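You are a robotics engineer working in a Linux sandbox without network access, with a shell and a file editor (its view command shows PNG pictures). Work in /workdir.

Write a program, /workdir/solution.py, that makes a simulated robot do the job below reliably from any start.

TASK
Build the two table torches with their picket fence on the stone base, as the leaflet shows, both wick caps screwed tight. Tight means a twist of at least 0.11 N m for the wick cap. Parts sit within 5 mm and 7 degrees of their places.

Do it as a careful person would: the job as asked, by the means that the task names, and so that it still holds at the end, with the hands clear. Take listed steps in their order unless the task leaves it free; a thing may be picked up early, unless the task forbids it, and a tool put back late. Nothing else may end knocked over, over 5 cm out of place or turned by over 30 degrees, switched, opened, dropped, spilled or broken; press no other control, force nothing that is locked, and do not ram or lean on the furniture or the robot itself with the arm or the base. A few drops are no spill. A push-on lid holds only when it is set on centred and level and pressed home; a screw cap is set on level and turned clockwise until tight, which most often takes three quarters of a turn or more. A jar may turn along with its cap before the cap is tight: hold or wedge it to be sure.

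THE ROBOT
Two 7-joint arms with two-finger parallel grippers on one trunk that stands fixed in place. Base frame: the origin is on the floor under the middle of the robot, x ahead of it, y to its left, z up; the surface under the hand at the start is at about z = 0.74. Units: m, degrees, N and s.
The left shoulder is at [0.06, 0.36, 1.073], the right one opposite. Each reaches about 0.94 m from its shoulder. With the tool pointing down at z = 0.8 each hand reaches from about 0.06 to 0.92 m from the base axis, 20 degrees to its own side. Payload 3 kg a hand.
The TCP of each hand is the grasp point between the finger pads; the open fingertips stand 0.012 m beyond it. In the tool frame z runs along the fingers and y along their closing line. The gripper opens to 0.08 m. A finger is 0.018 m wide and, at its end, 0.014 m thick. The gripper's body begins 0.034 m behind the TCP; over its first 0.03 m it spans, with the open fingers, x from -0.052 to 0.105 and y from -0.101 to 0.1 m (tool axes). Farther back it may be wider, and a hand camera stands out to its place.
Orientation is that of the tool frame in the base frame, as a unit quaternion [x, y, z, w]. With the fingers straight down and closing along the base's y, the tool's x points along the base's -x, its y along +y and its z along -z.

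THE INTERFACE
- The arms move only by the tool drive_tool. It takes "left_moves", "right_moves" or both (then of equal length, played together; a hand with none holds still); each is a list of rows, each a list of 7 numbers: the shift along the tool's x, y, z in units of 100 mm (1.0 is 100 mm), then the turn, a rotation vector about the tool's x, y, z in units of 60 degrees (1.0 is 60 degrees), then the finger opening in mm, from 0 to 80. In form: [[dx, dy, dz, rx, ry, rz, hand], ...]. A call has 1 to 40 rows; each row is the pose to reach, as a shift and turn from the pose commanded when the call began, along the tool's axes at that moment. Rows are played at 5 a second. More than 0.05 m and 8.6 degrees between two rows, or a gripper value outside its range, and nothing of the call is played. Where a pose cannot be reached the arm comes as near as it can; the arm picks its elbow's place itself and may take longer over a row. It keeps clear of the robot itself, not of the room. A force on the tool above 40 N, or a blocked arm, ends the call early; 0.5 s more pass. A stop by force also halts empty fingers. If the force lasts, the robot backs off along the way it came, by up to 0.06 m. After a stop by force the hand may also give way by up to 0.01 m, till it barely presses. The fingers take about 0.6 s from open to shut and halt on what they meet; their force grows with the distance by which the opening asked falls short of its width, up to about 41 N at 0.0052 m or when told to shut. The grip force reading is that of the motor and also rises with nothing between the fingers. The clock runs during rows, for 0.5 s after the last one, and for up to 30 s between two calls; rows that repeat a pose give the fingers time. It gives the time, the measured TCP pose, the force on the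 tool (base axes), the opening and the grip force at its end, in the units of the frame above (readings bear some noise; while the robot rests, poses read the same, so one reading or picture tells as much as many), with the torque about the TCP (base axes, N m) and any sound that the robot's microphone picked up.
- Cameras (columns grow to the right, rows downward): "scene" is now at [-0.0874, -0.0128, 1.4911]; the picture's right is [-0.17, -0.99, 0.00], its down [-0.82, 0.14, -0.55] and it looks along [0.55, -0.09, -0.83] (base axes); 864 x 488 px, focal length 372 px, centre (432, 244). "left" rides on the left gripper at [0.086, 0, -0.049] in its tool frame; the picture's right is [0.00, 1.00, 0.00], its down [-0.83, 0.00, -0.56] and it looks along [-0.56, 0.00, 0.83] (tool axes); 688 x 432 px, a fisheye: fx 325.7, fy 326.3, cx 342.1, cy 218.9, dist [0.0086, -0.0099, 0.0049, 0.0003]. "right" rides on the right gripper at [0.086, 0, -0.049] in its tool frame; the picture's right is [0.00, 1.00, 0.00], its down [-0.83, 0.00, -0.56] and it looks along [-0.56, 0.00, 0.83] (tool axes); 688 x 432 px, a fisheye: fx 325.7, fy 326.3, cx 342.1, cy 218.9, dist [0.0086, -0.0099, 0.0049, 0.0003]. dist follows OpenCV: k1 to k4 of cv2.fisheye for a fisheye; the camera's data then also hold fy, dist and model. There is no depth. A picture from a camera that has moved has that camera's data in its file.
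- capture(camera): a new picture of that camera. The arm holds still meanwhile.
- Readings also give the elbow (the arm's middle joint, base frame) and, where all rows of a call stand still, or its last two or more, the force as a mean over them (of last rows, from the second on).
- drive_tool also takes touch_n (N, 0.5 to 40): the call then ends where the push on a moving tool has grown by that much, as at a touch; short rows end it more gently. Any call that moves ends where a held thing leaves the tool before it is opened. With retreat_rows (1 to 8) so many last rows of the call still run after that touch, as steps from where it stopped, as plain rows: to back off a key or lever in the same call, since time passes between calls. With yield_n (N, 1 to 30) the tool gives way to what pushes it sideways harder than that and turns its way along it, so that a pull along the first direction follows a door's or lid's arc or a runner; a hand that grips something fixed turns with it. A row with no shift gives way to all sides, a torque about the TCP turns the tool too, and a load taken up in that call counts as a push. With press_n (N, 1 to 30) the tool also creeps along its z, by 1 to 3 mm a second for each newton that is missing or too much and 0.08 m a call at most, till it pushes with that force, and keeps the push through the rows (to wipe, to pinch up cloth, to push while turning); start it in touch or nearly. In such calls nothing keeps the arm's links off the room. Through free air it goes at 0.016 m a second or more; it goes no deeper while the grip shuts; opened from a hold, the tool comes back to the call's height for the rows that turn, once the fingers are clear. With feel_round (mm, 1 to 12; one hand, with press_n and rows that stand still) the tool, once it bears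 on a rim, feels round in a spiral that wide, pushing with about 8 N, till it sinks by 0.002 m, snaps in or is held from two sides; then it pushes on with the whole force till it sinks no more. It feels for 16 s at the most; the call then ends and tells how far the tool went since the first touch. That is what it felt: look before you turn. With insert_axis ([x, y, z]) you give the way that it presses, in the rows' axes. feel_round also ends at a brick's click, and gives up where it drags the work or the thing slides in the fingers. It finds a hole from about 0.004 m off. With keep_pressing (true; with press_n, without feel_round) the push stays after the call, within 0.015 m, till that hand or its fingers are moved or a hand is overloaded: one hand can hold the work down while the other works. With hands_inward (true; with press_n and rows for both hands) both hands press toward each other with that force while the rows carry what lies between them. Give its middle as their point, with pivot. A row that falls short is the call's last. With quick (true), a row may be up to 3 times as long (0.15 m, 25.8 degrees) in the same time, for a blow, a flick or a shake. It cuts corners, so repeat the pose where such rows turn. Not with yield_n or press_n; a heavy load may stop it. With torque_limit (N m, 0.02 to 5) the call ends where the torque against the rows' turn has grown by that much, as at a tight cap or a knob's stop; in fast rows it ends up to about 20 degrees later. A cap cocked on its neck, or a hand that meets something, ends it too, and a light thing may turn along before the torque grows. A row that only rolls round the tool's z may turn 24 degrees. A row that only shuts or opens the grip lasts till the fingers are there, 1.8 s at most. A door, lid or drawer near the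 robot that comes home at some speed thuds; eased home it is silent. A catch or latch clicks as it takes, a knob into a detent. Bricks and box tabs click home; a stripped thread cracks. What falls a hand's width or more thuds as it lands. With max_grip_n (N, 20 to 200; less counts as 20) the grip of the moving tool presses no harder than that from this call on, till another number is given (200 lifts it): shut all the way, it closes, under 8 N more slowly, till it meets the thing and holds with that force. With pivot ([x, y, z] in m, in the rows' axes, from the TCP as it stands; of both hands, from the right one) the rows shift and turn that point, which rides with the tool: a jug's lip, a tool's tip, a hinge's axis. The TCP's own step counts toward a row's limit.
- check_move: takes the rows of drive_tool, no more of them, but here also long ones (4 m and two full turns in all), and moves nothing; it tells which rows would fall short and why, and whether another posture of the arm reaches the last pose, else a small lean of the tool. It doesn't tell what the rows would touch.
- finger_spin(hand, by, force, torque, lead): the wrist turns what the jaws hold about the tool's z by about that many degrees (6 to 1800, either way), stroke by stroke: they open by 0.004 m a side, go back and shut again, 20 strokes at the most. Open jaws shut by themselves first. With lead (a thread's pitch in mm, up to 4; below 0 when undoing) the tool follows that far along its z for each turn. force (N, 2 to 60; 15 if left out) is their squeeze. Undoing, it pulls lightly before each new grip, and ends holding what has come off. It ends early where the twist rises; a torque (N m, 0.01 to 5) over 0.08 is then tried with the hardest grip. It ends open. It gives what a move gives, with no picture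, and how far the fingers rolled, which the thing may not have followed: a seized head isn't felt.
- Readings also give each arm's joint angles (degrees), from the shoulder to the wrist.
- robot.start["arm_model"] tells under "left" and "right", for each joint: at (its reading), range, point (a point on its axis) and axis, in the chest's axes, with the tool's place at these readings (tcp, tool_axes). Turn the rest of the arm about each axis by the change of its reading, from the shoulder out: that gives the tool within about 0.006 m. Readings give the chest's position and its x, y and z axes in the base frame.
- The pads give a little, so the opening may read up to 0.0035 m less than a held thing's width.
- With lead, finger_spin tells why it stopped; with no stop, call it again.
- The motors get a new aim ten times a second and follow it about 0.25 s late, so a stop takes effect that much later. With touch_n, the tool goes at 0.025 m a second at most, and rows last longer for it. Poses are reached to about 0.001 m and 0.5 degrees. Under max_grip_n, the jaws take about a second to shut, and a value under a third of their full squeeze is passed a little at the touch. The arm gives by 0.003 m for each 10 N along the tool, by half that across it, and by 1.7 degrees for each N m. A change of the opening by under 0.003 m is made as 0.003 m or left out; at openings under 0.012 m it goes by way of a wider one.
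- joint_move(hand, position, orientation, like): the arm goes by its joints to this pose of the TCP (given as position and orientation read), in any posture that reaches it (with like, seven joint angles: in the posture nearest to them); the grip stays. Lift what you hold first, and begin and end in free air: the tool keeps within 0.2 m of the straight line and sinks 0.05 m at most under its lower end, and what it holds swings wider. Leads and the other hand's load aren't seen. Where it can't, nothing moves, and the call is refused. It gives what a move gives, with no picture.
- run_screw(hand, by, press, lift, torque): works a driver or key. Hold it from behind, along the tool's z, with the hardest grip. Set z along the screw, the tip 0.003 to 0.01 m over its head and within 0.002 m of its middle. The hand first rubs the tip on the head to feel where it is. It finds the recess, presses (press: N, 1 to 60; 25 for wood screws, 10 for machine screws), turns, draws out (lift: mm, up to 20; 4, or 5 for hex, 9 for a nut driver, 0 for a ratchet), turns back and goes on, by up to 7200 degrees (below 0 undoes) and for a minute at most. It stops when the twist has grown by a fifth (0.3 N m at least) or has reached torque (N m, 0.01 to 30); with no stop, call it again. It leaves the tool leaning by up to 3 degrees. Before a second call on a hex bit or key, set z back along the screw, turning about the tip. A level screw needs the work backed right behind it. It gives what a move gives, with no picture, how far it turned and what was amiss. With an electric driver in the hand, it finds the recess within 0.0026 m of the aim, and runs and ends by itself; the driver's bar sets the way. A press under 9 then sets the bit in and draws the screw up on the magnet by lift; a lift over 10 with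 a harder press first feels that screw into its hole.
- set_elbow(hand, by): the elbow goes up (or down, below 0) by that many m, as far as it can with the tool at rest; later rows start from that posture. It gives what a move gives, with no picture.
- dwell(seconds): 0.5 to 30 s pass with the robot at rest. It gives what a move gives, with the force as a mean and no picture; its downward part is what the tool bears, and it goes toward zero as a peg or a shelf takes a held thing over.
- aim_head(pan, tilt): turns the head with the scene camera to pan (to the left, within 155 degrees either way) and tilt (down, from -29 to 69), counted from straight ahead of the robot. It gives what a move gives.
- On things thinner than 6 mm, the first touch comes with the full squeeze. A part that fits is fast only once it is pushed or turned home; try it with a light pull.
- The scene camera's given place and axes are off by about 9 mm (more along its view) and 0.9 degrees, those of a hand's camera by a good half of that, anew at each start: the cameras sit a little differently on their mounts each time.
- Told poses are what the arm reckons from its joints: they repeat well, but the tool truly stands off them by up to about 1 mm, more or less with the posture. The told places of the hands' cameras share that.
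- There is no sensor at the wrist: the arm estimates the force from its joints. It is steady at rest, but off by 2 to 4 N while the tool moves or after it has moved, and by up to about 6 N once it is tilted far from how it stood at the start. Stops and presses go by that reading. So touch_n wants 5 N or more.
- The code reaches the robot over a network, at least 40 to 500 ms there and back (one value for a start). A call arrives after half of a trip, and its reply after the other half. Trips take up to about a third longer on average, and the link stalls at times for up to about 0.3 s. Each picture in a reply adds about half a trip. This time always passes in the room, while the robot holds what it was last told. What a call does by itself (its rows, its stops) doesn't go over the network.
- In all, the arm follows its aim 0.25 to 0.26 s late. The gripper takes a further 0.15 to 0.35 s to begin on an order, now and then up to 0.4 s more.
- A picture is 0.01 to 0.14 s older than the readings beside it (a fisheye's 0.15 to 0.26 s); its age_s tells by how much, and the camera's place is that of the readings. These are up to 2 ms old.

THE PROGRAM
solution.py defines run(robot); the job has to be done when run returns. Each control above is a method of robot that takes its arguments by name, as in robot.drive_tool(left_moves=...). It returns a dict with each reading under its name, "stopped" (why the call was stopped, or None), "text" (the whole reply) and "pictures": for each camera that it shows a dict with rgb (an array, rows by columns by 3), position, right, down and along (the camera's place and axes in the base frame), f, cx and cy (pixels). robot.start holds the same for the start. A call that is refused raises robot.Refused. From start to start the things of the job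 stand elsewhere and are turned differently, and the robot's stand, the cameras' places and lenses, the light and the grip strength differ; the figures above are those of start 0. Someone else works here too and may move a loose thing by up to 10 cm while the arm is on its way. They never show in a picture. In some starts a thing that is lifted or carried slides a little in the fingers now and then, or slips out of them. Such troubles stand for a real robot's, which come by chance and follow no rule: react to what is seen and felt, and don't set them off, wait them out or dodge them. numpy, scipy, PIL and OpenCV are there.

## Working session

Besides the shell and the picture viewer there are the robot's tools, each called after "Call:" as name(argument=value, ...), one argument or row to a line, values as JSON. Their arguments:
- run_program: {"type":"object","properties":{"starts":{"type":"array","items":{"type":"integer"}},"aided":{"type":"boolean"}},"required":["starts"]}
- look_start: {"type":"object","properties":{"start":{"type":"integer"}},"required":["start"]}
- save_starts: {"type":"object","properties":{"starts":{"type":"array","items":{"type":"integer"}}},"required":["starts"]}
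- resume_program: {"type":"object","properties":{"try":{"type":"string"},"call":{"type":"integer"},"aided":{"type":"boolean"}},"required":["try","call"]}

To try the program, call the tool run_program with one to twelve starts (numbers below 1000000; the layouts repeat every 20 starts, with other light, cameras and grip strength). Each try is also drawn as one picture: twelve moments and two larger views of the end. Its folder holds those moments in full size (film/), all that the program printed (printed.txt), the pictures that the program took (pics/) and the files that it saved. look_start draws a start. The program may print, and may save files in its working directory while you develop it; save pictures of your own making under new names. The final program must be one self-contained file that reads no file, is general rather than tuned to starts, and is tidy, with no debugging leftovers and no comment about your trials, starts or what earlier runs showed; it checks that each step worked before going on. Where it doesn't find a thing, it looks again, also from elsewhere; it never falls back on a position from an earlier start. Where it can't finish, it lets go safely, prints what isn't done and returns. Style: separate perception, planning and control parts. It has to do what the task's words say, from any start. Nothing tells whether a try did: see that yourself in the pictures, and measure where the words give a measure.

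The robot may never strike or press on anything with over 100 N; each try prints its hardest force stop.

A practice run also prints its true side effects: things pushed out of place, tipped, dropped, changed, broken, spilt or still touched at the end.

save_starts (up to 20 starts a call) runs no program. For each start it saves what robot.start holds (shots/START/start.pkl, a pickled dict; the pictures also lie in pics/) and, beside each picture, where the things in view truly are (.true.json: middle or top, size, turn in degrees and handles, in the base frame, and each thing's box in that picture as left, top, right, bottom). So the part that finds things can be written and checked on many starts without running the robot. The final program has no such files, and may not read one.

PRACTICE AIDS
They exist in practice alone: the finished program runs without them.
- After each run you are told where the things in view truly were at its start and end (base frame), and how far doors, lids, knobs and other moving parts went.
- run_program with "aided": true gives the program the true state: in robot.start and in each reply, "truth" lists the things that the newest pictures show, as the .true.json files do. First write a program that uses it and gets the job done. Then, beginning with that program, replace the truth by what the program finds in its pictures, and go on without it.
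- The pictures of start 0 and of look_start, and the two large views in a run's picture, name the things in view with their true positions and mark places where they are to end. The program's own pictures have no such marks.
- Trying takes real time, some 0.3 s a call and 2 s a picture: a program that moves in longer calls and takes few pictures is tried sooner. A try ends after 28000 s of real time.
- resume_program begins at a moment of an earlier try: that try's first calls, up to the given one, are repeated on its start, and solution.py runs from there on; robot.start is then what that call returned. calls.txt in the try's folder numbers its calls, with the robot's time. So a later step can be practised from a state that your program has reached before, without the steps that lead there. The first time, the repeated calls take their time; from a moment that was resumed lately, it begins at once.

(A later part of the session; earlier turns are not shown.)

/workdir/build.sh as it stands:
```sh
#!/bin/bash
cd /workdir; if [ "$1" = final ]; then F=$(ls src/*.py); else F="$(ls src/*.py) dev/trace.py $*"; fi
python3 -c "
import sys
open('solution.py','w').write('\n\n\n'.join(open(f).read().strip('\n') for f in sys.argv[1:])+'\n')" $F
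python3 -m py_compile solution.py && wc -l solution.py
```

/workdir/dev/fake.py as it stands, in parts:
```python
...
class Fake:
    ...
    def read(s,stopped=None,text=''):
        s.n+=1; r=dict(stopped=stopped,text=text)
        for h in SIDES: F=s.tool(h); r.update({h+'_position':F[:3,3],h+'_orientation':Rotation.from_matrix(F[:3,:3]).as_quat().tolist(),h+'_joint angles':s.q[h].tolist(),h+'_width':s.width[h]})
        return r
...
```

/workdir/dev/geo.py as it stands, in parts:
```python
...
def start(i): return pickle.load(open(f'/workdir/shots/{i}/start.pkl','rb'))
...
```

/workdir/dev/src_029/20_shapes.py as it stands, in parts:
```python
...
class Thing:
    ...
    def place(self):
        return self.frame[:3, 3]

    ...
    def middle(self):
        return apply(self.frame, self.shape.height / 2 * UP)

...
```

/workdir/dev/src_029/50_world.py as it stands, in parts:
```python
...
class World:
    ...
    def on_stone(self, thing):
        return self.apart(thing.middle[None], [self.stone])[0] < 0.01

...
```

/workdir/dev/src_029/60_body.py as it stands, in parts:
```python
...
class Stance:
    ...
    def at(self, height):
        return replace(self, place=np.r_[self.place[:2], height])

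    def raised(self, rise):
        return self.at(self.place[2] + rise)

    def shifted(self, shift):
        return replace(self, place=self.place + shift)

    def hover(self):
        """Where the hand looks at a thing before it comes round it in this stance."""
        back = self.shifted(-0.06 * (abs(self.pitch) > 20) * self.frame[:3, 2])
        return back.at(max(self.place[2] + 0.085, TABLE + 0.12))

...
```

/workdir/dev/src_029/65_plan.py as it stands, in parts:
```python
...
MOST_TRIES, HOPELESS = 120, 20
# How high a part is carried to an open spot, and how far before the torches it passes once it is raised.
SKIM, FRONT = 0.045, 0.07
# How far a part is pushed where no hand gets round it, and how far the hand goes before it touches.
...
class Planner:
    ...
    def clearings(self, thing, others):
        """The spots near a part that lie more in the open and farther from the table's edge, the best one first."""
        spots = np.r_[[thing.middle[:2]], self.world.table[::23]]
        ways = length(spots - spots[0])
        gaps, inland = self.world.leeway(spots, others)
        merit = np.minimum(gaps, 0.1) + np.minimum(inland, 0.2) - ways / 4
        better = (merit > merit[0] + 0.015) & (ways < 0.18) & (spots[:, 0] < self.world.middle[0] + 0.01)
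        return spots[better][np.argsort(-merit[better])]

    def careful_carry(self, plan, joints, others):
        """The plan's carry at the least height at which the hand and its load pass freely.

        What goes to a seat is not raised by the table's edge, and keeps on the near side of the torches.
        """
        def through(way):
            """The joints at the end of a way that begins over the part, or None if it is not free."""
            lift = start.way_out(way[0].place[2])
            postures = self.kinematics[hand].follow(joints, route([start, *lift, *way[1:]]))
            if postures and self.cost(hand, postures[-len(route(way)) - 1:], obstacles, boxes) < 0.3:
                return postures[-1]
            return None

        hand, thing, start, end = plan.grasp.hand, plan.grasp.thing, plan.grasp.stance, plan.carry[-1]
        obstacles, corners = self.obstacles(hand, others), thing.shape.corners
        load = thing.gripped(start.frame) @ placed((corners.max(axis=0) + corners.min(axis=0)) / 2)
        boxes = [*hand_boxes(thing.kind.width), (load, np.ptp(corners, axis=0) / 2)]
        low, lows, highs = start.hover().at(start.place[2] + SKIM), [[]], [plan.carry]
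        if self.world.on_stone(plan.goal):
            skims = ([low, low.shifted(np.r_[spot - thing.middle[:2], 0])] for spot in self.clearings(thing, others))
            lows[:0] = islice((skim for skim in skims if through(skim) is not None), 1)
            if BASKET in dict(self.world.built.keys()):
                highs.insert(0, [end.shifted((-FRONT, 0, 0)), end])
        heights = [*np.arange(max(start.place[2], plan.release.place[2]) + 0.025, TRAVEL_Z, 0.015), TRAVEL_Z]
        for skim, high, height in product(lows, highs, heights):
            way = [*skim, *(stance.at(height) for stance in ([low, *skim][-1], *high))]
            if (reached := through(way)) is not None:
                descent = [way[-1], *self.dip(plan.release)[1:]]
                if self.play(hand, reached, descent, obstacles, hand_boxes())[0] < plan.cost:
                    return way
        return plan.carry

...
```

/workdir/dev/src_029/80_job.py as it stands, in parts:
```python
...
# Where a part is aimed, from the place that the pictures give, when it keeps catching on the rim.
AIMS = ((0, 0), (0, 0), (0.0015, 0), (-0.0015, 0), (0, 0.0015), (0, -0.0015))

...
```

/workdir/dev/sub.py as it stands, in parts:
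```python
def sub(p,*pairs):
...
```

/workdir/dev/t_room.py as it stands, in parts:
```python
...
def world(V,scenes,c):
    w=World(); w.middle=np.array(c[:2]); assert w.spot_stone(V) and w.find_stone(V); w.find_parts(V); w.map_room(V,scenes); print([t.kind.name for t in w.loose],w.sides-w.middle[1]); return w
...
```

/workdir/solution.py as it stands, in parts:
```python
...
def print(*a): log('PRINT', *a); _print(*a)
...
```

View /workdir/view/a.png

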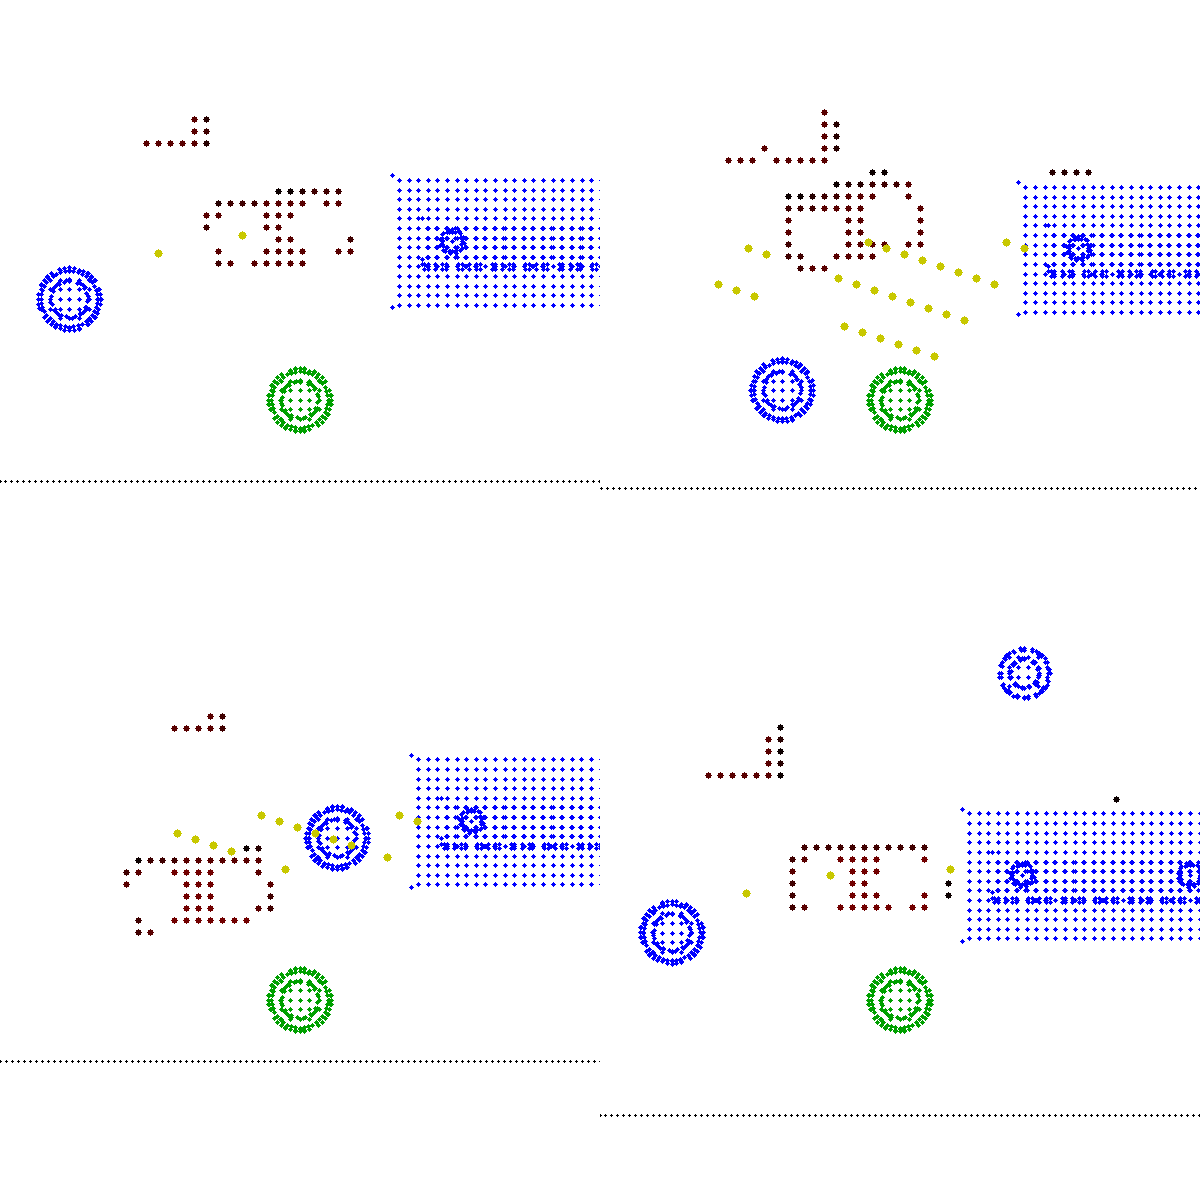

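```bash
cd /workdir/dev; cat t_slips.py | head -30; for r in ../runs/02[2689]_* ../runs/020_*; do [ -f $r/log.txt ] && grep -h "PRINT Trying" $r/log.txt | grep -E "left the tool|slipped|not seen in" | sed "s/.*Trying to fit the [a-z]* //; s/:.*//" | tr '\n' ' ' | sed "s|^|$(basename $r): |; s/$/\n/"; done
```

```text
import glob,re,os
for run in sorted(glob.glob('/workdir/runs/02[0267-9]*')+glob.glob('/workdir/runs/03*')):
    if not os.path.exists(run+'/log.txt'): continue
    L=open(run+'/log.txt').read().split('\n')
    for i,l in enumerate(L):
        if 'left the tool' in l and 'PRINT' not in l:
            prev=[x for x in L[:i] if ' drive' in x][-3:]; plan=[x for x in L[:i] if '# way_to_seat' in x or '# ready' in x]
            nxt=[x for x in L[i:] if '# find_parts' in x][:1]; P=lambda x:re.search(r'p=\[(.*?)\]',x)[1].split()
            kind=re.search(r'(cane|fence|basket|canister|cap) at (\[.*?\]) (l\d+)',plan[-1]) if plan else None
            print(run[-12:],kind and kind.groups(),'t',l.split()[1],'from',prev[-1].split()[1],[round(float(v)) for v in P(prev[-1])],'at',[round(float(v)) for v in P(l)],re.search(r'row \d+',l)[0],'->',kind and nxt and re.findall(r"'(%s [^']*)'"%kind[1],nxt[0]))
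022_start203: basket 
022_start204: canister canister cap cap 
022_start215: canister 
026_start500: canister 
026_start506: basket cap 
026_start510: canister 
026_start514: basket 
026_start517: canister canister 
026_start519: fence basket 
028_start612: cane 
028_start618: canister 
028_start619: cane basket basket canister cap 
029_start700: cane 
029_start706: basket 
029_start718: basket cap 
020_start100: basket basket 
020_start109: cane cane 
```

```bash
cd /workdir; cat src/35_*.py src/40_*.py
```

```text
@dataclass
class Fit:
    frame: np.ndarray
    support: float


def edge_rows(shape, frame, view, hiders, axes):
    """The shape's outline in a view: pixels, normals, and how far they move along the normals
    as the thing is nudged in the frame of the axes (6 columns) or the camera in its own (6 more)."""
    points, directions = shape.outline(apply(np.linalg.inv(frame), view.eye))
    world = apply(frame, points)
    pixels = view.project(world)
    tangents = view.project(apply(frame, points + 1e-4 * directions)) - pixels
    broadside = length(tangents) * length(world - view.eye) / (1e-4 * view.focal[0])
    keep = view.shows(pixels) & (np.diff(np.floor(np.cumsum(broadside)), prepend=0) > 0)
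    for other, place in [*hiders, *(hider for hider in view.hiders if hider[0] is not shape)]:
        back = np.linalg.inv(place)
        keep &= ~other.hides(apply(back, view.eye), apply(back, world), skin=-0.001)
    world, pixels, tangents = world[keep], pixels[keep], tangents[keep]
    normals = tangents[:, ::-1] * [1, -1] / length(tangents)[:, None]
    slope = np.stack([((view.project(world + 1e-5 * axis) - pixels) * normals).sum(axis=1) / 1e-5
                      for axis in np.eye(3)], axis=1)
    columns = [np.c_[slope @ f[:3, :3], np.cross(world - f[:3, 3], slope) @ f[:3, :3]]
               for f in (axes, view.frame)]
    return pixels, normals, np.c_[columns[0], -columns[1]]


def worth(rows):
    """Weights that sum to 1, and favour the outline's points that tell what few others tell."""
    leverage = (rows * np.linalg.solve(rows.T @ rows + np.eye(rows.shape[1]), rows.T).T).sum(axis=1)
    return leverage / leverage.sum()


def vote(strength, slopes, slack):
    """Of many trial nudges, the one that lays the outline on the most edges."""
    reach = strength.shape[1] // 2
    score = cv2.GaussianBlur(np.minimum(strength, 2.5), (0, 1), 2.0)
    rows, weights = np.arange(len(score)), worth(slopes * slack)
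    random = np.random.default_rng(0)
    best = np.zeros(len(slack))
    for spread in (1.0, 0.4, 0.15):
        trials = best + random.normal(size=(500, len(slack))) * slack * spread
        trials[0] = best
        moves = np.clip(np.rint(2 * trials @ slopes.T).astype(int), -reach, reach) + reach
        unlikely = 0.01 * ((trials / np.maximum(slack, 1e-9)) ** 2).sum(axis=1)
        best = trials[(score[rows, moves] @ weights - unlikely).argmax()]
    return best


def nearest_edges(strength, spread):
    """For each row the offset in pixels of the strong edge near its middle, and its strength."""
    offsets = (np.arange(strength.shape[1]) - strength.shape[1] // 2) / 2
    left, middle, right = strength[:, :-2], strength[:, 1:-1], strength[:, 2:]
    peaks = np.where((middle >= left) & (middle > right), middle, 0)
    rows = np.arange(len(peaks))
    i = (peaks * np.exp(-0.5 * (offsets[1:-1] / spread) ** 2)).argmax(axis=1)
    left, middle, right = left[rows, i], middle[rows, i], right[rows, i]
    between = (right - left) / np.maximum(2 * (2 * middle - left - right), 1e-6)
    return offsets[1:-1][i] + np.clip(between, -0.5, 0.5) / 2, peaks[rows, i]


def fit_outline(shape, frame, views, slack, hiders=(), in_hand=False, mount_slack=(0,) * 6):
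    """Moves the shape from a guessed frame until its outline lies on the edges in the views.

    slack tells how far off the guess may be: shifts along and turns about level axes at its foot.
    With in_hand the frame and the slack count from the tool. With mount_slack the views' camera
    is fitted too, and left corrected.
    """
    def moved(by):
        return axes @ nudge(by) @ np.linalg.inv(axes) @ frame

    axes = np.eye(4) if in_hand else placed(frame[:3, 3], yaw_of(frame))
    slack = np.r_[slack, mount_slack] * np.tile([1, 1, 1, *[np.pi / 180] * 3], 2)
    change, support, mount = np.zeros(12), 0.0, views[0].mount
    for spread in (None, 2.5, 1.5, 1.0, 1.0):
        now = moved(change[:6])
        rows = []
        for view in views:
            if any(mount_slack):
                view.correct(mount + change[6:])
            base = view.tool if in_hand else np.eye(4)
            rows.append(edge_rows(shape, base @ now, view, hiders, base @ axes @ nudge(change[:6])))
        slopes = np.concatenate([row[2] for row in rows])
        if len(slopes) < 20:
            return Fit(frame, 0.0)
        reach = 6 if spread else int(np.clip(3 * length(slopes * slack).max(), 6, 60))
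        strength = np.concatenate([view.edge_strength(*row[:2], reach)
                                   for view, row in zip(views, rows) if len(row[0])])
        if spread is None:
            change = vote(strength, slopes, slack)
            continue
        offsets, peaks = nearest_edges(strength, 1.5 * spread)
        step, scaled = np.zeros(12), slopes * slack
        for _ in range(5):
            misses = offsets - slopes @ step
            weights = np.minimum(peaks, 1.5) / (1 + (1.5 * misses / spread) ** 2) ** 2 / 6
            pull = scaled.T @ (weights * offsets) - change / np.maximum(slack, 1e-9)
            step = slack * np.linalg.solve(scaled.T * weights @ scaled + np.eye(12), pull)
        change = change + step
        support = worth(scaled) @ ((np.abs(misses) < 0.9 + 0.0003 * length(slopes[:, :3])) & (peaks > 0.5))
    return Fit(moved(change[:6]), support)


def locate(shape, frame, views, slacks, hiders=(), in_hand=False):
    """The fit within the first slack, or within a further one if that is distinctly better."""
    best = None
    for slack in slacks:
        fit = fit_outline(shape, frame, views, slack, hiders, in_hand)
        if best is None or fit.support > best.support + 0.08:
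            best = fit
        if best.support > 0.9:
            break
    return best


CELL = 0.005
LEVEL = 0.01
LOW_LEVELS = 4
PARASOL_RIM = TABLE + 0.28


class Volume:
    """What colours the views show for each cell of a box of space over the table."""

    def __init__(self, views, middle, reach, height):
        xs, ys = (np.arange(c - r, c + r, CELL, dtype=np.float32) for c, r in zip(middle, reach))
        self.ground = np.stack(np.meshgrid(xs, ys, indexing="ij"), axis=-1)
        self.heights = np.arange(LEVEL / 2, height, LEVEL)
        self.bits = np.zeros((len(views), len(self.heights), len(xs), len(ys)), np.uint16)
        self.seen = np.zeros(self.bits.shape[1:], np.uint8)
        for k, height in enumerate(self.heights):
            points = np.dstack([self.ground, np.full(self.seen[k].shape, TABLE + height, np.float32)])
            for i, view in enumerate(views):
                self.bits[i, k], shown = view.colours_at(points)
                self.seen[k] += shown

    def count(self, colour):
        return (self.bits & BIT[colour] > 0).sum(axis=0, dtype=np.uint8)

    def share(self, colour):
        return self.count(colour) / np.maximum(self.seen, 1).astype(np.float32)

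    def table(self):
        """Which cells lie over the table."""
        green = cv2.morphologyEx(np.uint8(self.share("table")[0] > 0.5), cv2.MORPH_OPEN, np.ones((5, 5), np.uint8))
        mask = np.zeros_like(green)
        if green.any():
            cv2.fillConvexPoly(mask, cv2.convexHull(cv2.findNonZero(green)), 1)
        return mask > 0

    def matches(self, shape, yaws, foot=0.0, count=4):
        """The frames at which the shape is most filled with its colour and has the table around it."""
        contrast = self.share(shape.colour) - self.share("table")
        radius = length(shape.corners[:, :2]).max()
        half = int(radius / CELL) + 4
        steps = np.arange(-half, half + 1) * CELL
        levels = np.flatnonzero(self.heights < foot + shape.height + 0.015)
        z, x, y = np.meshgrid(self.heights[levels] - foot, steps, steps, indexing="ij")
        distance = shape.distance(np.c_[x.ravel(), y.ravel(), z.ravel()]).reshape(x.shape)
        inside = np.clip(0.5 - distance / CELL, 0, 1)
        around = (distance > 0.005) & (distance < 0.016)
        weights = inside / inside.sum() - 0.8 * around / around.sum()
        scores = np.zeros((len(yaws), *self.ground.shape[:2]), np.float32)
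        for score, yaw in zip(scores, yaws):
            turn = cv2.getRotationMatrix2D((half, half), float(yaw), 1)
            for k in levels:
                score += cv2.filter2D(contrast[k], -1, cv2.warpAffine(weights[k], turn, weights[k].shape))
        scores[:, ~binary_erosion(self.table(), iterations=3)] = -1
        found = []
        for _ in range(count):
            i, *cell = np.unravel_index(scores.argmax(), scores.shape)
            place = self.ground[tuple(cell)]
            found.append((float(scores.max()), placed([*place, TABLE + foot], yaws[i])))
            alike = np.abs(wrapped(np.asarray(yaws) - yaws[i])) < 45
            scores[alike[:, None, None] & (length(self.ground - place) < 0.035)] = -1
        return found

    def clutter(self):
        """Points on whatever stands on the table: where no view sees through to the table's top.

        Thin columns are left out: they are gaps between things into which no view reached.
        """
        solid = np.logical_and.accumulate(self.count("table") == 0, axis=0)
        solid &= np.logical_or.accumulate(binary_erosion(self.table(), iterations=3)) & (self.seen[0] >= 2)
        solid = solid[:, ::2, ::2]
        solid[LOW_LEVELS:] = binary_opening(solid[LOW_LEVELS:], np.ones((1, 5, 5)))
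        k, i, j = np.nonzero(solid & ~binary_erosion(solid, border_value=1))
        return np.c_[self.ground[2 * i, 2 * j], TABLE + self.heights[k]]


def parasol_points(views):
    """Points on the rim of the parasol that reaches over the table, and on its canopy."""
    xs, ys = np.meshgrid(np.arange(0.3, 1.4, CELL), np.arange(-0.7, 0.9, CELL))
    plane = np.dstack([xs, ys, np.full(xs.shape, PARASOL_RIM)])
    orange = sum(view.colours_at(plane)[0] & BIT["orange"] > 0 for view in views)
    inner = cv2.morphologyEx(np.uint8(orange > 0), cv2.MORPH_OPEN, np.ones((9, 9), np.uint8)) > 0
    if not inner.any():
        return np.zeros((0, 3))
    corners = plane[inner][ConvexHull(plane[inner][:, :2]).vertices]
    rim, directions = trace(corners, 0.012)
    return np.concatenate([rim + rise * (np.cross(UP, directions) + UP) for rise in (0, 0.02, 0.04, 0.06)])
```

```bash
cd /workdir/dev; python3 t_slips.py | cut -c1-220
```

```text
020_start100 None t 256] from 254] [540, 222, 1055] at [503, 92, 1055] row 5 -> None
020_start100 None t 327] from 324] [550, -300, 1055] at [549, -300, 834] row 14 -> None
020_start109 None t 171] from 168] [492, 289, 1054] at [501, -39, 1056] row 12 -> None
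020_start109 None t 296] from 290] [658, 151, 758] at [658, 151, 981] row 33 -> None
022_start203 ('basket', '[-10.  20.]', 'l0') t 214] from 212] [396, 182, 810] at [396, 181, 898] row 7 -> ['basket -11,32', 'basket -11,20']
022_start204 ('canister', '[ 15. -37.]', 'l0') t 357] from 356] [746, -337, 793] at [746, -338, 872] row 6 -> ['canister lean 90 hd 67 z 0 11,-42']
022_start204 ('canister', '[ 11. -42.]', 'l90') t 462] from 459] [718, -328, 856] at [717, -329, 800] row 12 -> ['canister lean 90 hd 64 z 0 12,-37']
022_start204 ('cap', '[-11. -34.]', 'l0') t 708] from 706] [486, -314, 1016] at [554, -72, 1017] row 9 -> ['cap -13,-28', 'cap lean 123 hd 43 z 0 -12,-6']
022_start204 ('cap', '[ -3. -25.]', 'l123') t 1468] from 1464] [549, -244, 869] at [550, -244, 799] row 15 -> ['cap lean 83 hd -136 z -7 -13,-27']
022_start215 ('canister', '[ -9. -40.]', 'l0') t 317] from 314] [458, -423, 794] at [460, -423, 994] row 15 -> ['canister lean 90 hd 97 z 0 -10,-19']
026_start500 ('canister', '[ -7. -27.]', 'l0') t 340] from 338] [377, -290, 794] at [376, -291, 867] row 6 -> ['canister lean 90 hd 135 z 0 -3,-32']
026_start506 ('basket', '[-5. 39.]', 'l0') t 224] from 221] [552, 418, 811] at [552, 419, 936] row 9 -> ['basket -5,39']
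026_start506 ('cap', '[ -9. -34.]', 'l0') t 403] from 401] [513, -308, 758] at [513, -307, 857] row 7 -> ['cap -9,-34', 'cap 3,-27']
026_start510 ('canister', '[ -8. -44.]', 'l0') t 400] from 398] [416, -407, 794] at [415, -407, 899] row 8 -> ['canister lean 90 hd 177 z 0 2,-45']
026_start514 ('basket', '[ 0. 37.]', 'l0') t 259] from 256] [604, 394, 811] at [604, 394, 918] row 8 -> ['basket lean 61 hd 105 z 0 2,31']
026_start517 ('canister', '[  7. -31.]', 'l0') t 377] from 373] [572, -278, 794] at [572, -277, 1034] row 17 -> ['canister -6,-39', 'canister lean 94 hd 152 z 0 10,-33']
026_start517 ('canister', '[ 10. -33.]', 'l94') t 465] from 463] [604, -295, 952] at [417, -224, 952] row 7 -> ['canister -6,-39', 'canister lean 90 hd -121 z 0 -5,-28']
026_start519 ('fence', '[-15.   5.]', 'l0') t 161] from 159] [428, 82, 975] at [531, 46, 975] row 5 -> ['fence -8,3']
026_start519 ('basket', '[-9. 26.]', 'l0') t 272] from 271] [505, 294, 810] at [504, 293, 870] row 5 -> ['basket 1,40', 'basket -10,27']
028_start612 ('cane', '[-1. 25.]', 'l0') t 115] from 114] [496, 275, 869] at [496, 276, 924] row 4 -> ['cane -1,24']
028_start618 ('canister', '[-15. -24.]', 'l0') t 348] from 346] [597, -256, 795] at [597, -256, 917] row 9 -> ['canister -2,-25']
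028_start619 ('cane', '[ 2. 26.]', 'l0') t 137] from 134] [625, 286, 1030] at [603, -27, 1029] row 11 -> ['cane lean 0 hd 0 z 36 0,-1']
028_start619 ('basket', '[-10.  26.]', 'l0') t 310] from 307] [507, 293, 810] at [507, 294, 976] row 13 -> ['basket 1,40', 'basket lean 60 hd 165 z 0 -5,27']
028_start619 ('basket', '[-5. 27.]', 'l60') t 399] from 398] [566, 290, 787] at [566, 290, 866] row 6 -> ['basket 1,40']
028_start619 ('canister', '[ 11. -29.]', 'l0') t 775] from 774] [710, -264, 794] at [709, -264, 856] row 5 -> ['canister 10,-29', 'canister -8,-19']
028_start619 ('cap', '[ -3. -43.]', 'l0') t 1205] from 1202] [568, -399, 1055] at [598, -77, 1055] row 13 -> ['cap lean 123 hd 43 z 0 15,-10']
029_start700 ('cane', '[-5. 31.]', 'l0') t 132] from 130] [401, 288, 868] at [401, 288, 951] row 6 -> ['cane -5,31']
029_start706 ('basket', '[-13.  20.]', 'l0') t 196] from 193] [469, 227, 811] at [469, 228, 976] row 13 -> ['basket -5,39']
029_start718 ('basket', '[-13.  22.]', 'l0') t 200] from 198] [625, 199, 811] at [625, 199, 951] row 10 -> ['basket -12,32', 'basket lean 76 hd -136 z 1 -9,29']
029_start718 ('cap', '[-11. -16.]', 'l0') t 672] from 669] [643, -181, 802] at [741, -267, 900] row 10 -> ['cap lean 123 hd -71 z 0 4,-25']
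```

```bash
cd /workdir/dev; python3 - <<'EOF'
from sub import sub
sub('src/65_plan.py',
("""# How high a part is carried to an open spot, and how far before the torches it passes once it is raised.
SKIM, FRONT = 0.045, 0.07""","""# How high a part may be carried to an open spot, and how far before the torches it passes once it is raised.
SKIMS, FRONT = (0.045, 0.075), 0.07"""),
("merit = np.minimum(gaps, 0.1) + np.minimum(inland, 0.2) - ways / 4","merit = np.minimum(gaps, 0.1) + np.sqrt(np.minimum(inland, 0.2)) - ways / 4"),
("""        low, lows, highs = start.hover().at(start.place[2] + SKIM), [[]], [plan.carry]
        if self.world.on_stone(plan.goal):
            skims = ([low, low.shifted(np.r_[spot - thing.middle[:2], 0])] for spot in self.clearings(thing, others))
""","""        over, lows, highs = [start.hover().at(start.place[2] + rise) for rise in SKIMS], [[]], [plan.carry]
        if self.world.on_stone(plan.goal):
            skims = ([low, low.shifted(np.r_[spot - thing.middle[:2], 0])]
                     for spot, low in product(self.clearings(thing, others), over))
"""),
("for stance in ([low, *skim][-1], *high))]","for stance in ((skim or over)[-1], *high))]"))
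sub('src/80_job.py',("AIMS = ((0, 0), (0, 0), (0.0015, 0), (-0.0015, 0), (0, 0.0015), (0, -0.0015))",
"AIMS = ((0, 0), (0, 0), (0.0015, 0), (-0.0015, 0), (0, 0.0015), (0, -0.0015), (0.003, 0), (-0.003, 0))"))
EOF
(WAY=1 python3 -u fake.py 0 029_start706 029_start718 029_start710 029_start704 029_start700 029_start702 029_start705 029_start708 029_start711 029_start716 > fa.txt 2>&1 &  WAY=1 python3 -u fake.py 0 029_start717 029_start719 028_start601 028_start603 028_start607 028_start609 028_start612 028_start613 028_start614 028_start615 > fb.txt 2>&1; wait); cat fa.txt fb.txt | grep -v "way cane" | cut -c1-110
```

```text
layout 029_start706
   way fence -14,-5,14 -8,-5,14 -8,-5,24 -2,0,24 0.6s
   way basket -13,20,15 -1,32,15 -1,32,24 0,7,24 0.1s
   way basket -5,39,12 -2,40,12 -2,40,31 -7,-7,31 0,-7,31 0.2s
   way canister -5,-25,30 -7,7,30 0,7,30 0.2s
   way canister -16,-28,10 -3,-22,10 -3,-22,30 -7,-7,30 0,-7,30 0.2s
   way cap 3,-26,28 -7,7,28 0,7,28 0.0s
   way cap -9,-34,6 0,-23,6 0,-23,28 -7,-7,28 0,-7,28 0.1s
  -> DONE 212 calls 22s
layout 029_start718
   way fence -13,2,24 -2,-0,24 0.5s
   way basket -13,22,15 -2,17,15 -2,17,24 0,7,24 0.1s
   way basket -14,32,12 -4,42,12 -4,42,30 -7,-7,30 0,-7,30 0.2s
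   way canister -15,-24,13 -4,-36,13 -4,-36,30 -7,7,30 0,7,30 0.1s
   way canister -2,-25,10 1,-33,10 1,-33,30 -7,-7,30 0,-7,30 0.1s
   way cap -3,-18,6 0,-23,6 0,-23,28 -7,7,28 0,7,28 0.1s
   way cap -11,-16,6 -1,-26,6 -1,-26,28 -7,-7,28 0,-7,28 0.1s
  -> DONE 213 calls 17s
layout 029_start710
   way fence -15,2,14 -7,-14,14 -7,-14,24 -2,0,24 0.5s
   way basket -1,18,24 0,7,24 0.0s
   way basket -15,21,24 -7,-7,24 0,-7,24 0.7s
   way canister -1,-40,30 -7,7,30 0,7,30 0.1s
   way canister 7,-20,30 -7,-7,30 0,-7,30 0.1s
   way cap -3,-17,6 1,-21,6 1,-21,28 -7,7,28 0,7,28 0.0s
   way cap -7,-32,6 0,-23,6 0,-23,28 -7,-7,28 0,-7,28 0.1s
  -> DONE 211 calls 27s
layout 029_start704
   ready canister [17.  7.] l0 -> [17.  5.] l0 cost 1.2
   way canister 17,7,8 17,5,8 0.0s
   dear fence [-13. -13.] cost 5.9
   way fence -11,-12,24 -2,-0,24 0.7s
   way basket -10,17,15 0,23,15 0,23,24 0,7,24 0.0s
   way basket -5,36,12 0,35,12 0,35,31 -7,-7,31 0,-7,31 0.1s
   way canister 17,5,30 -7,7,30 0,7,30 0.1s
   way canister 7,-24,30 -7,-7,30 0,-7,30 0.1s
   way cap -11,-34,6 1,-33,6 1,-33,28 -7,7,28 0,7,28 0.1s
   way cap -13,-28,6 0,-23,6 0,-23,28 -7,-7,28 0,-7,28 0.0s
  -> DONE 225 calls 54s
layout 029_start700
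   way fence -15,8,14 -8,6,14 -8,6,24 -2,0,24 0.4s
   way basket 7,22,24 0,7,24 0.0s
   way basket -10,30,24 -7,-7,24 0,-7,24 0.7s
   way canister 10,-22,30 -7,7,30 0,7,30 0.1s
   way canister -7,-27,10 0,-23,10 0,-23,30 -7,-7,30 0,-7,30 0.1s
   way cap -9,-39,6 -0,-24,6 -0,-24,28 -7,7,28 0,7,28 0.0s
   way cap 4,-37,28 -7,-7,28 0,-7,28 0.0s
  -> DONE 213 calls 31s
layout 029_start702
   way fence -12,1,24 -2,-0,24 0.4s
   way basket -13,22,15 -2,17,15 -2,17,24 0,7,24 0.0s
   way basket -10,44,15 -1,43,15 -1,43,31 -7,-7,31 0,-7,31 0.2s
   way canister -7,-34,10 0,-34,10 0,-34,30 -7,7,30 0,7,30 0.1s
   way canister -6,-23,13 -2,-30,13 -2,-30,30 -7,-7,30 0,-7,30 0.1s
   way cap 10,-24,28 -7,7,28 0,7,28 0.0s
   way cap 1,-22,28 -7,-7,28 0,-7,28 0.0s
  -> DONE 212 calls 20s
layout 029_start705
   swing home
   swing home
   swing home
   way fence -15,0,14 -7,8,14 -7,8,24 -2,0,24 0.6s
   way basket 2,40,24 0,7,24 0.0s
   way basket -5,25,15 0,23,15 0,23,31 -7,-7,31 0,-7,31 0.2s
   way canister -0,-23,30 -7,7,30 0,7,30 0.1s
   way canister 7,-27,30 -7,-7,30 0,-7,30 0.1s
   way cap 10,-14,28 -7,7,28 0,7,28 0.0s
   way cap -6,-31,6 1,-33,6 1,-33,28 -7,-7,28 0,-7,28 0.0s
  -> DONE 216 calls 27s
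layout 029_start708
   way fence -16,-12,14 -5,-20,14 -5,-20,24 -2,-0,24 0.2s
   way basket -2,26,12 0,23,12 0,23,24 0,7,24 0.0s
   way basket -2,40,12 0,35,12 0,35,31 -7,-7,31 0,-7,31 0.1s
   way canister -17,-30,13 0,-34,13 0,-34,30 -7,7,30 0,7,30 0.1s
   way canister 3,-26,30 -7,-7,30 0,-7,30 0.1s
   way cap -9,-26,6 0,-23,6 0,-23,28 -7,7,28 0,7,28 0.0s
   way cap -5,-32,6 0,-23,6 0,-23,28 -7,-7,28 0,-7,28 0.1s
  -> DONE 213 calls 20s
layout 029_start711
   way fence -15,-1,15 -7,-4,15 -7,-4,24 -2,0,24 0.6s
   way basket -15,22,15 -0,22,15 -0,22,24 0,7,24 0.1s
   way basket -3,33,31 -7,-7,31 0,-7,31 0.1s
   way canister -6,-23,13 -1,-37,13 -1,-37,30 -7,7,30 0,7,30 0.1s
   way canister 1,-26,30 -7,-7,30 0,-7,30 0.0s
   way cap 4,-18,6 1,-21,6 1,-21,28 -7,7,28 0,7,28 0.0s
   way cap -12,-15,9 -1,-26,9 -1,-26,28 -7,-7,28 0,-7,28 0.1s
  -> DONE 213 calls 22s
layout 029_start716
   way fence -14,-3,14 -8,-18,14 -8,-18,24 -2,0,24 0.5s
   way basket -15,17,15 -2,17,15 -2,17,24 0,7,24 0.0s
   way basket -8,27,15 -1,42,15 -1,42,31 -7,-7,31 0,-7,31 0.2s
   way canister 0,-21,30 -7,7,30 0,7,30 0.1s
   way canister -12,-40,10 -5,-39,10 -5,-39,30 -7,-7,30 0,-7,30 0.2s
   way cap -15,-28,6 0,-23,6 0,-23,28 -7,7,28 0,7,28 0.1s
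   way cap 3,-32,28 -7,-7,28 0,-7,28 0.0s
  -> DONE 213 calls 25s
layout 029_start717
   way fence -10,-13,14 2,-23,14 2,-23,24 -2,-0,24 0.4s
   swing home
   swing home
   swing home
   way basket 14,13,24 0,7,24 0.0s
   way basket -11,29,15 -1,43,15 -1,43,31 -7,-7,31 0,-7,31 0.2s
   way canister 7,-31,30 -7,7,30 0,7,30 0.1s
   way canister -6,-39,30 -7,-7,30 0,-7,30 0.1s
   way cap 4,-17,28 -7,7,28 0,7,28 0.0s
   way cap 1,-29,28 -7,-7,28 0,-7,28 0.0s
  -> DONE 215 calls 50s
layout 029_start719
   way fence -17,5,15 -7,8,15 -7,8,24 -2,0,24 0.5s
   way basket 1,40,24 0,7,24 0.0s
   way basket -9,26,12 1,36,12 1,36,31 -7,-7,31 0,-7,31 0.2s
   way canister 9,-21,30 -7,7,30 0,7,30 0.1s
   way canister -8,-19,10 -0,-24,10 -0,-24,30 -7,-7,30 0,-7,30 0.1s
   way cap -5,-32,28 -7,7,28 0,7,28 0.1s
   way cap -3,-43,28 -7,-7,28 0,-7,28 0.1s
  -> DONE 210 calls 24s
layout 028_start601
   way fence -13,1,15 -5,2,15 -5,2,30 -2,0,30 0.7s
   way basket -3,40,24 0,7,24 0.0s
   way basket -11,26,15 -1,36,15 -1,36,31 -7,-7,31 0,-7,31 0.2s
   way canister -3,-18,10 0,-34,10 0,-34,30 -7,7,30 0,7,30 0.1s
   way canister -14,-21,10 -3,-32,10 -3,-32,30 -7,-7,30 0,-7,30 0.1s
   way cap 6,-25,28 -7,7,28 0,7,28 0.0s
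   way cap -11,-15,6 0,-23,6 0,-23,28 -7,-7,28 0,-7,28 0.0s
  -> DONE 213 calls 31s
layout 028_start603
   way fence -2,0,31 1.0s
   way basket -11,32,24 0,7,24 0.3s
   way basket -10,20,15 0,35,15 0,35,31 -7,-7,31 0,-7,31 0.2s
   way canister -2,-29,10 -1,-26,10 -1,-26,30 -7,7,30 0,7,30 0.1s
   way canister -11,-20,13 0,-23,13 0,-23,30 -7,-7,30 0,-7,30 0.1s
   way cap -3,-38,6 0,-34,6 0,-34,28 -7,7,28 0,7,28 0.0s
   way cap -16,-32,6 1,-27,6 1,-27,28 -7,-7,28 0,-7,28 0.0s
  -> DONE 216 calls 33s
layout 028_start607
   way fence -19,1,14 -7,10,14 -7,10,24 -2,-0,24 0.4s
   way basket -13,38,12 -2,40,12 -2,40,24 0,7,24 0.0s
   way basket -10,28,15 1,36,15 1,36,31 -7,-7,31 0,-7,31 0.2s
   way canister 2,-22,10 0,-23,10 0,-23,30 -7,7,30 0,7,30 0.1s
   way canister 12,-22,30 -7,-7,30 0,-7,30 0.1s
   way cap -10,1,28 -7,7,28 0,7,28 0.5s
   way cap -10,9,28 -7,-7,28 0,-7,28 0.5s
  -> DONE 213 calls 26s
layout 028_start609
   ready cap [12.  2.] l0 -> [-12.  22.] l0 cost 3.7
   way cap 12,2,9 -12,22,9 0.1s
   swing home
   swing home
   swing home
   way fence -16,-11,15 -2,-22,15 -2,-22,24 -2,0,24 0.2s
   way basket -10,32,12 -4,46,12 -4,46,24 0,7,24 0.1s
   way basket 2,36,31 -7,-7,31 0,-7,31 0.1s
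   way canister -3,-40,30 -7,7,30 0,7,30 0.1s
   way canister 10,-19,30 -7,-7,30 0,-7,30 0.1s
   way cap -12,22,28 -7,7,28 0,7,28 0.3s
   way cap -4,-29,6 0,-23,6 0,-23,28 -7,-7,28 0,-7,28 0.0s
  -> DONE 226 calls 64s
layout 028_start612
   way fence -11,-9,15 -5,-10,15 -5,-10,24 -2,0,24 0.7s
   way basket -15,9,15 -8,11,15 -8,11,25 0,7,25 0.6s
   way basket -11,20,15 -0,33,15 -0,33,31 -7,-7,31 0,-7,31 0.2s
   way canister 0,7,31 0.2s
   way canister -5,-23,10 0,-23,10 0,-23,30 -7,-7,30 0,-7,30 0.1s
   way cap 6,-19,28 -7,7,28 0,7,28 0.0s
   way cap -4,-31,9 1,-33,9 1,-33,28 -7,-7,28 0,-7,28 0.0s
  -> DONE 216 calls 31s
layout 028_start613
   way fence -14,-9,15 -10,-22,15 -10,-22,24 -2,0,24 0.4s
   way basket 12,8,24 0,7,24 0.0s
   way basket 0,36,31 -7,-7,31 0,-7,31 0.1s
   way canister 9,-24,30 -7,7,30 0,7,30 0.1s
   way canister -3,-29,13 1,-33,13 1,-33,30 -7,-7,30 0,-7,30 0.1s
   way cap 12,-17,28 -7,7,28 0,7,28 0.0s
   way cap -3,-18,6 0,-23,6 0,-23,28 -7,-7,28 0,-7,28 0.0s
  -> DONE 213 calls 26s
layout 028_start614
   way fence -14,-12,14 -9,-20,14 -9,-20,24 -2,-0,24 0.2s
   way basket -10,34,12 -4,46,12 -4,46,24 0,7,24 0.1s
   way basket 0,36,31 -7,-7,31 0,-7,31 0.1s
   way canister 2,-33,10 -0,-36,10 -0,-36,30 -7,7,30 0,7,30 0.1s
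   way canister 1,-25,30 -7,-7,30 0,-7,30 0.0s
   way cap -9,-29,6 0,-23,6 0,-23,28 -7,7,28 0,7,28 0.0s
   way cap -15,-33,6 -0,-24,6 -0,-24,28 -7,-7,28 0,-7,28 0.1s
  -> DONE 209 calls 17s
layout 028_start615
   way fence -15,-1,24 -2,-0,24 0.5s
   way basket -12,24,15 -1,30,15 -1,30,24 0,7,24 0.0s
   way basket -1,38,31 -7,-7,31 0,-7,31 0.1s
   way canister 8,-16,30 -7,7,30 0,7,30 0.1s
   way canister -9,-40,10 -0,-36,10 -0,-36,30 -7,-7,30 0,-7,30 0.1s
   way cap -16,-24,6 0,-23,6 0,-23,28 -7,7,28 0,7,28 0.0s
   way cap 8,-32,28 -7,-7,28 0,-7,28 0.0s
  -> DONE 212 calls 18s
```

```bash
cd /workdir/dev; python3 - <<'EOF'
from sub import sub
sub('src/65_plan.py',
("""        if self.world.on_stone(plan.goal):
            skims""","""        if thing.kind.round and self.world.on_stone(plan.goal):
            skims"""),
("What goes to a seat is not raised by the table's edge, and keeps on the near side of the torches.",
 "A part that can roll is not raised near the table's edge, and keeps on the near side of the torches."))
EOF
cd ..; ./build.sh final; awk 'length>120' solution.py; python3 -m pyflakes solution.py 2>&1 | head; python3 - <<'EOF'
import ast,re,collections
src=open('/workdir/solution.py').read(); T=ast.parse(src)
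names=collections.Counter(re.findall(r'[A-Za-z_]\w*',src))
defs=set()
for n in ast.walk(T):
    if isinstance(n,(ast.FunctionDef,ast.ClassDef)): defs.add(n.name)
    if isinstance(n,ast.Name) and isinstance(n.ctx,ast.Store): defs.add(n.id)
    if isinstance(n,ast.alias): defs.add(n.asname or n.name)
    if isinstance(n,ast.Attribute) and isinstance(n.ctx,ast.Store): defs.add(n.attr)
print([d for d in defs if names[d]<2])
print(re.findall(r'open\(|np\.load|truth|sleep|start \d',src))
EOF
cd dev; (python3 -u fake.py 0 029_start706 029_start717 > fa.txt 2>&1 & TELE=.15 python3 -u fake.py .1 029_start718 028_start603 028_start612 > fb.txt 2>&1; wait); cat fa.txt fb.txt | cut -c1-140
```

```text
2044 solution.py
python3.13: No module named pyflakes
[]
[]
layout 029_start706
  -> DONE 212 calls 20s
layout 029_start717
   swing home
   swing home
   swing home
  -> DONE 215 calls 48s
layout 029_start718
   DROP canister l0 [ -1. -29.   3.]
Trying to fit the left canister: the held thing left the tool.
   TELE canister [  3. -20.]
Trying to fit the left canister: the canister is no longer where it was.
   TELE cap [ -5. -18.]
Trying to fit the right cap: the cap is no longer where it was.
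  -> DONE 272 calls 23s
layout 028_start603
   DROP cane l90 [ 1. 39.  1.]
Trying to fit the right cane: the held thing left the tool.
   ready basket [-11.  32.] l0 -> [-10.  39.] l0 cost 1.1
   ready basket [-10.  39.] l0 -> [-10.  39.] l0 cost 1.0
   ready basket [-10.  39.] l0 -> [-10.  39.] l0 cost 1.0
   TELE basket [-16.  40.]
Trying to fit the right cane: the basket is no longer where it was.
   ready cane [ 1. 39.] l90 -> [-2. 39.] l90 cost 8.7
   ready cane [-2. 38.] l90 -> [16.  2.] l180 cost 3.7
   HIT left 0 [-7. 39.  5.] pitch -0 ['pick', 'pick', 'reach', 'feel', 'drive']
   DROP cane l90 [ -0. -10.   5.]
Trying to fit the right cane: the held thing left the tool.
   ready cane [ -0. -10.] l90 -> [ 11. -24.] l180 cost 2.9
   DROP cap l0 [ -1. -35.   2.]
Trying to fit the left cap: the held thing left the tool.
   TELE cap [  3. -40.]
Trying to fit the left cap: the cap is no longer where it was.
   TELE cap [  0. -31.]
Trying to fit the left cap: the cap is no longer where it was.
   TELE cap [-11. -27.]
Trying to fit the right cap: the cap is no longer where it was.
  -> DONE 406 calls 156s
layout 028_start612
   TELE canister [-12. -26.]
Trying to fit the right canister: the canister is no longer where it was.
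   TELE cap [ -0. -36.]
Trying to fit the right cap: the cap is no longer where it was.
   DROP cap l90 [  4. -35.   2.]
Trying to fit the right cap: the held thing left the tool.
   IK FAIL right [ 4. -9. 31.] [ 11.  55.  19.  55.  28. 139.  43.]
   IK FAIL right [ 5. -9. 32.] [ 11.  55.  19.  55.  28. 139.  43.]
   IK FAIL right [  7. -10.  32.] [ 11.  55.  19.  55.  28. 139.  43.]
   IK FAIL right [  9. -11.  33.] [ 11.  55.  19.  55.  28. 139.  43.]
   IK FAIL right [  9. -11.  33.] [ 11.  55.  19.  55.  28. 139.  43.]
   IK FAIL right [  9. -11.  33.] [ 11.  55.  19.  55.  28. 139.  43.]
Trying to fit the right cap: the right arm fell short.
   TELE cap [  3. -29.]
Trying to fit the right cap: the cap is no longer where it was.
  -> ['fit the right cap'] 255 calls 38s
```

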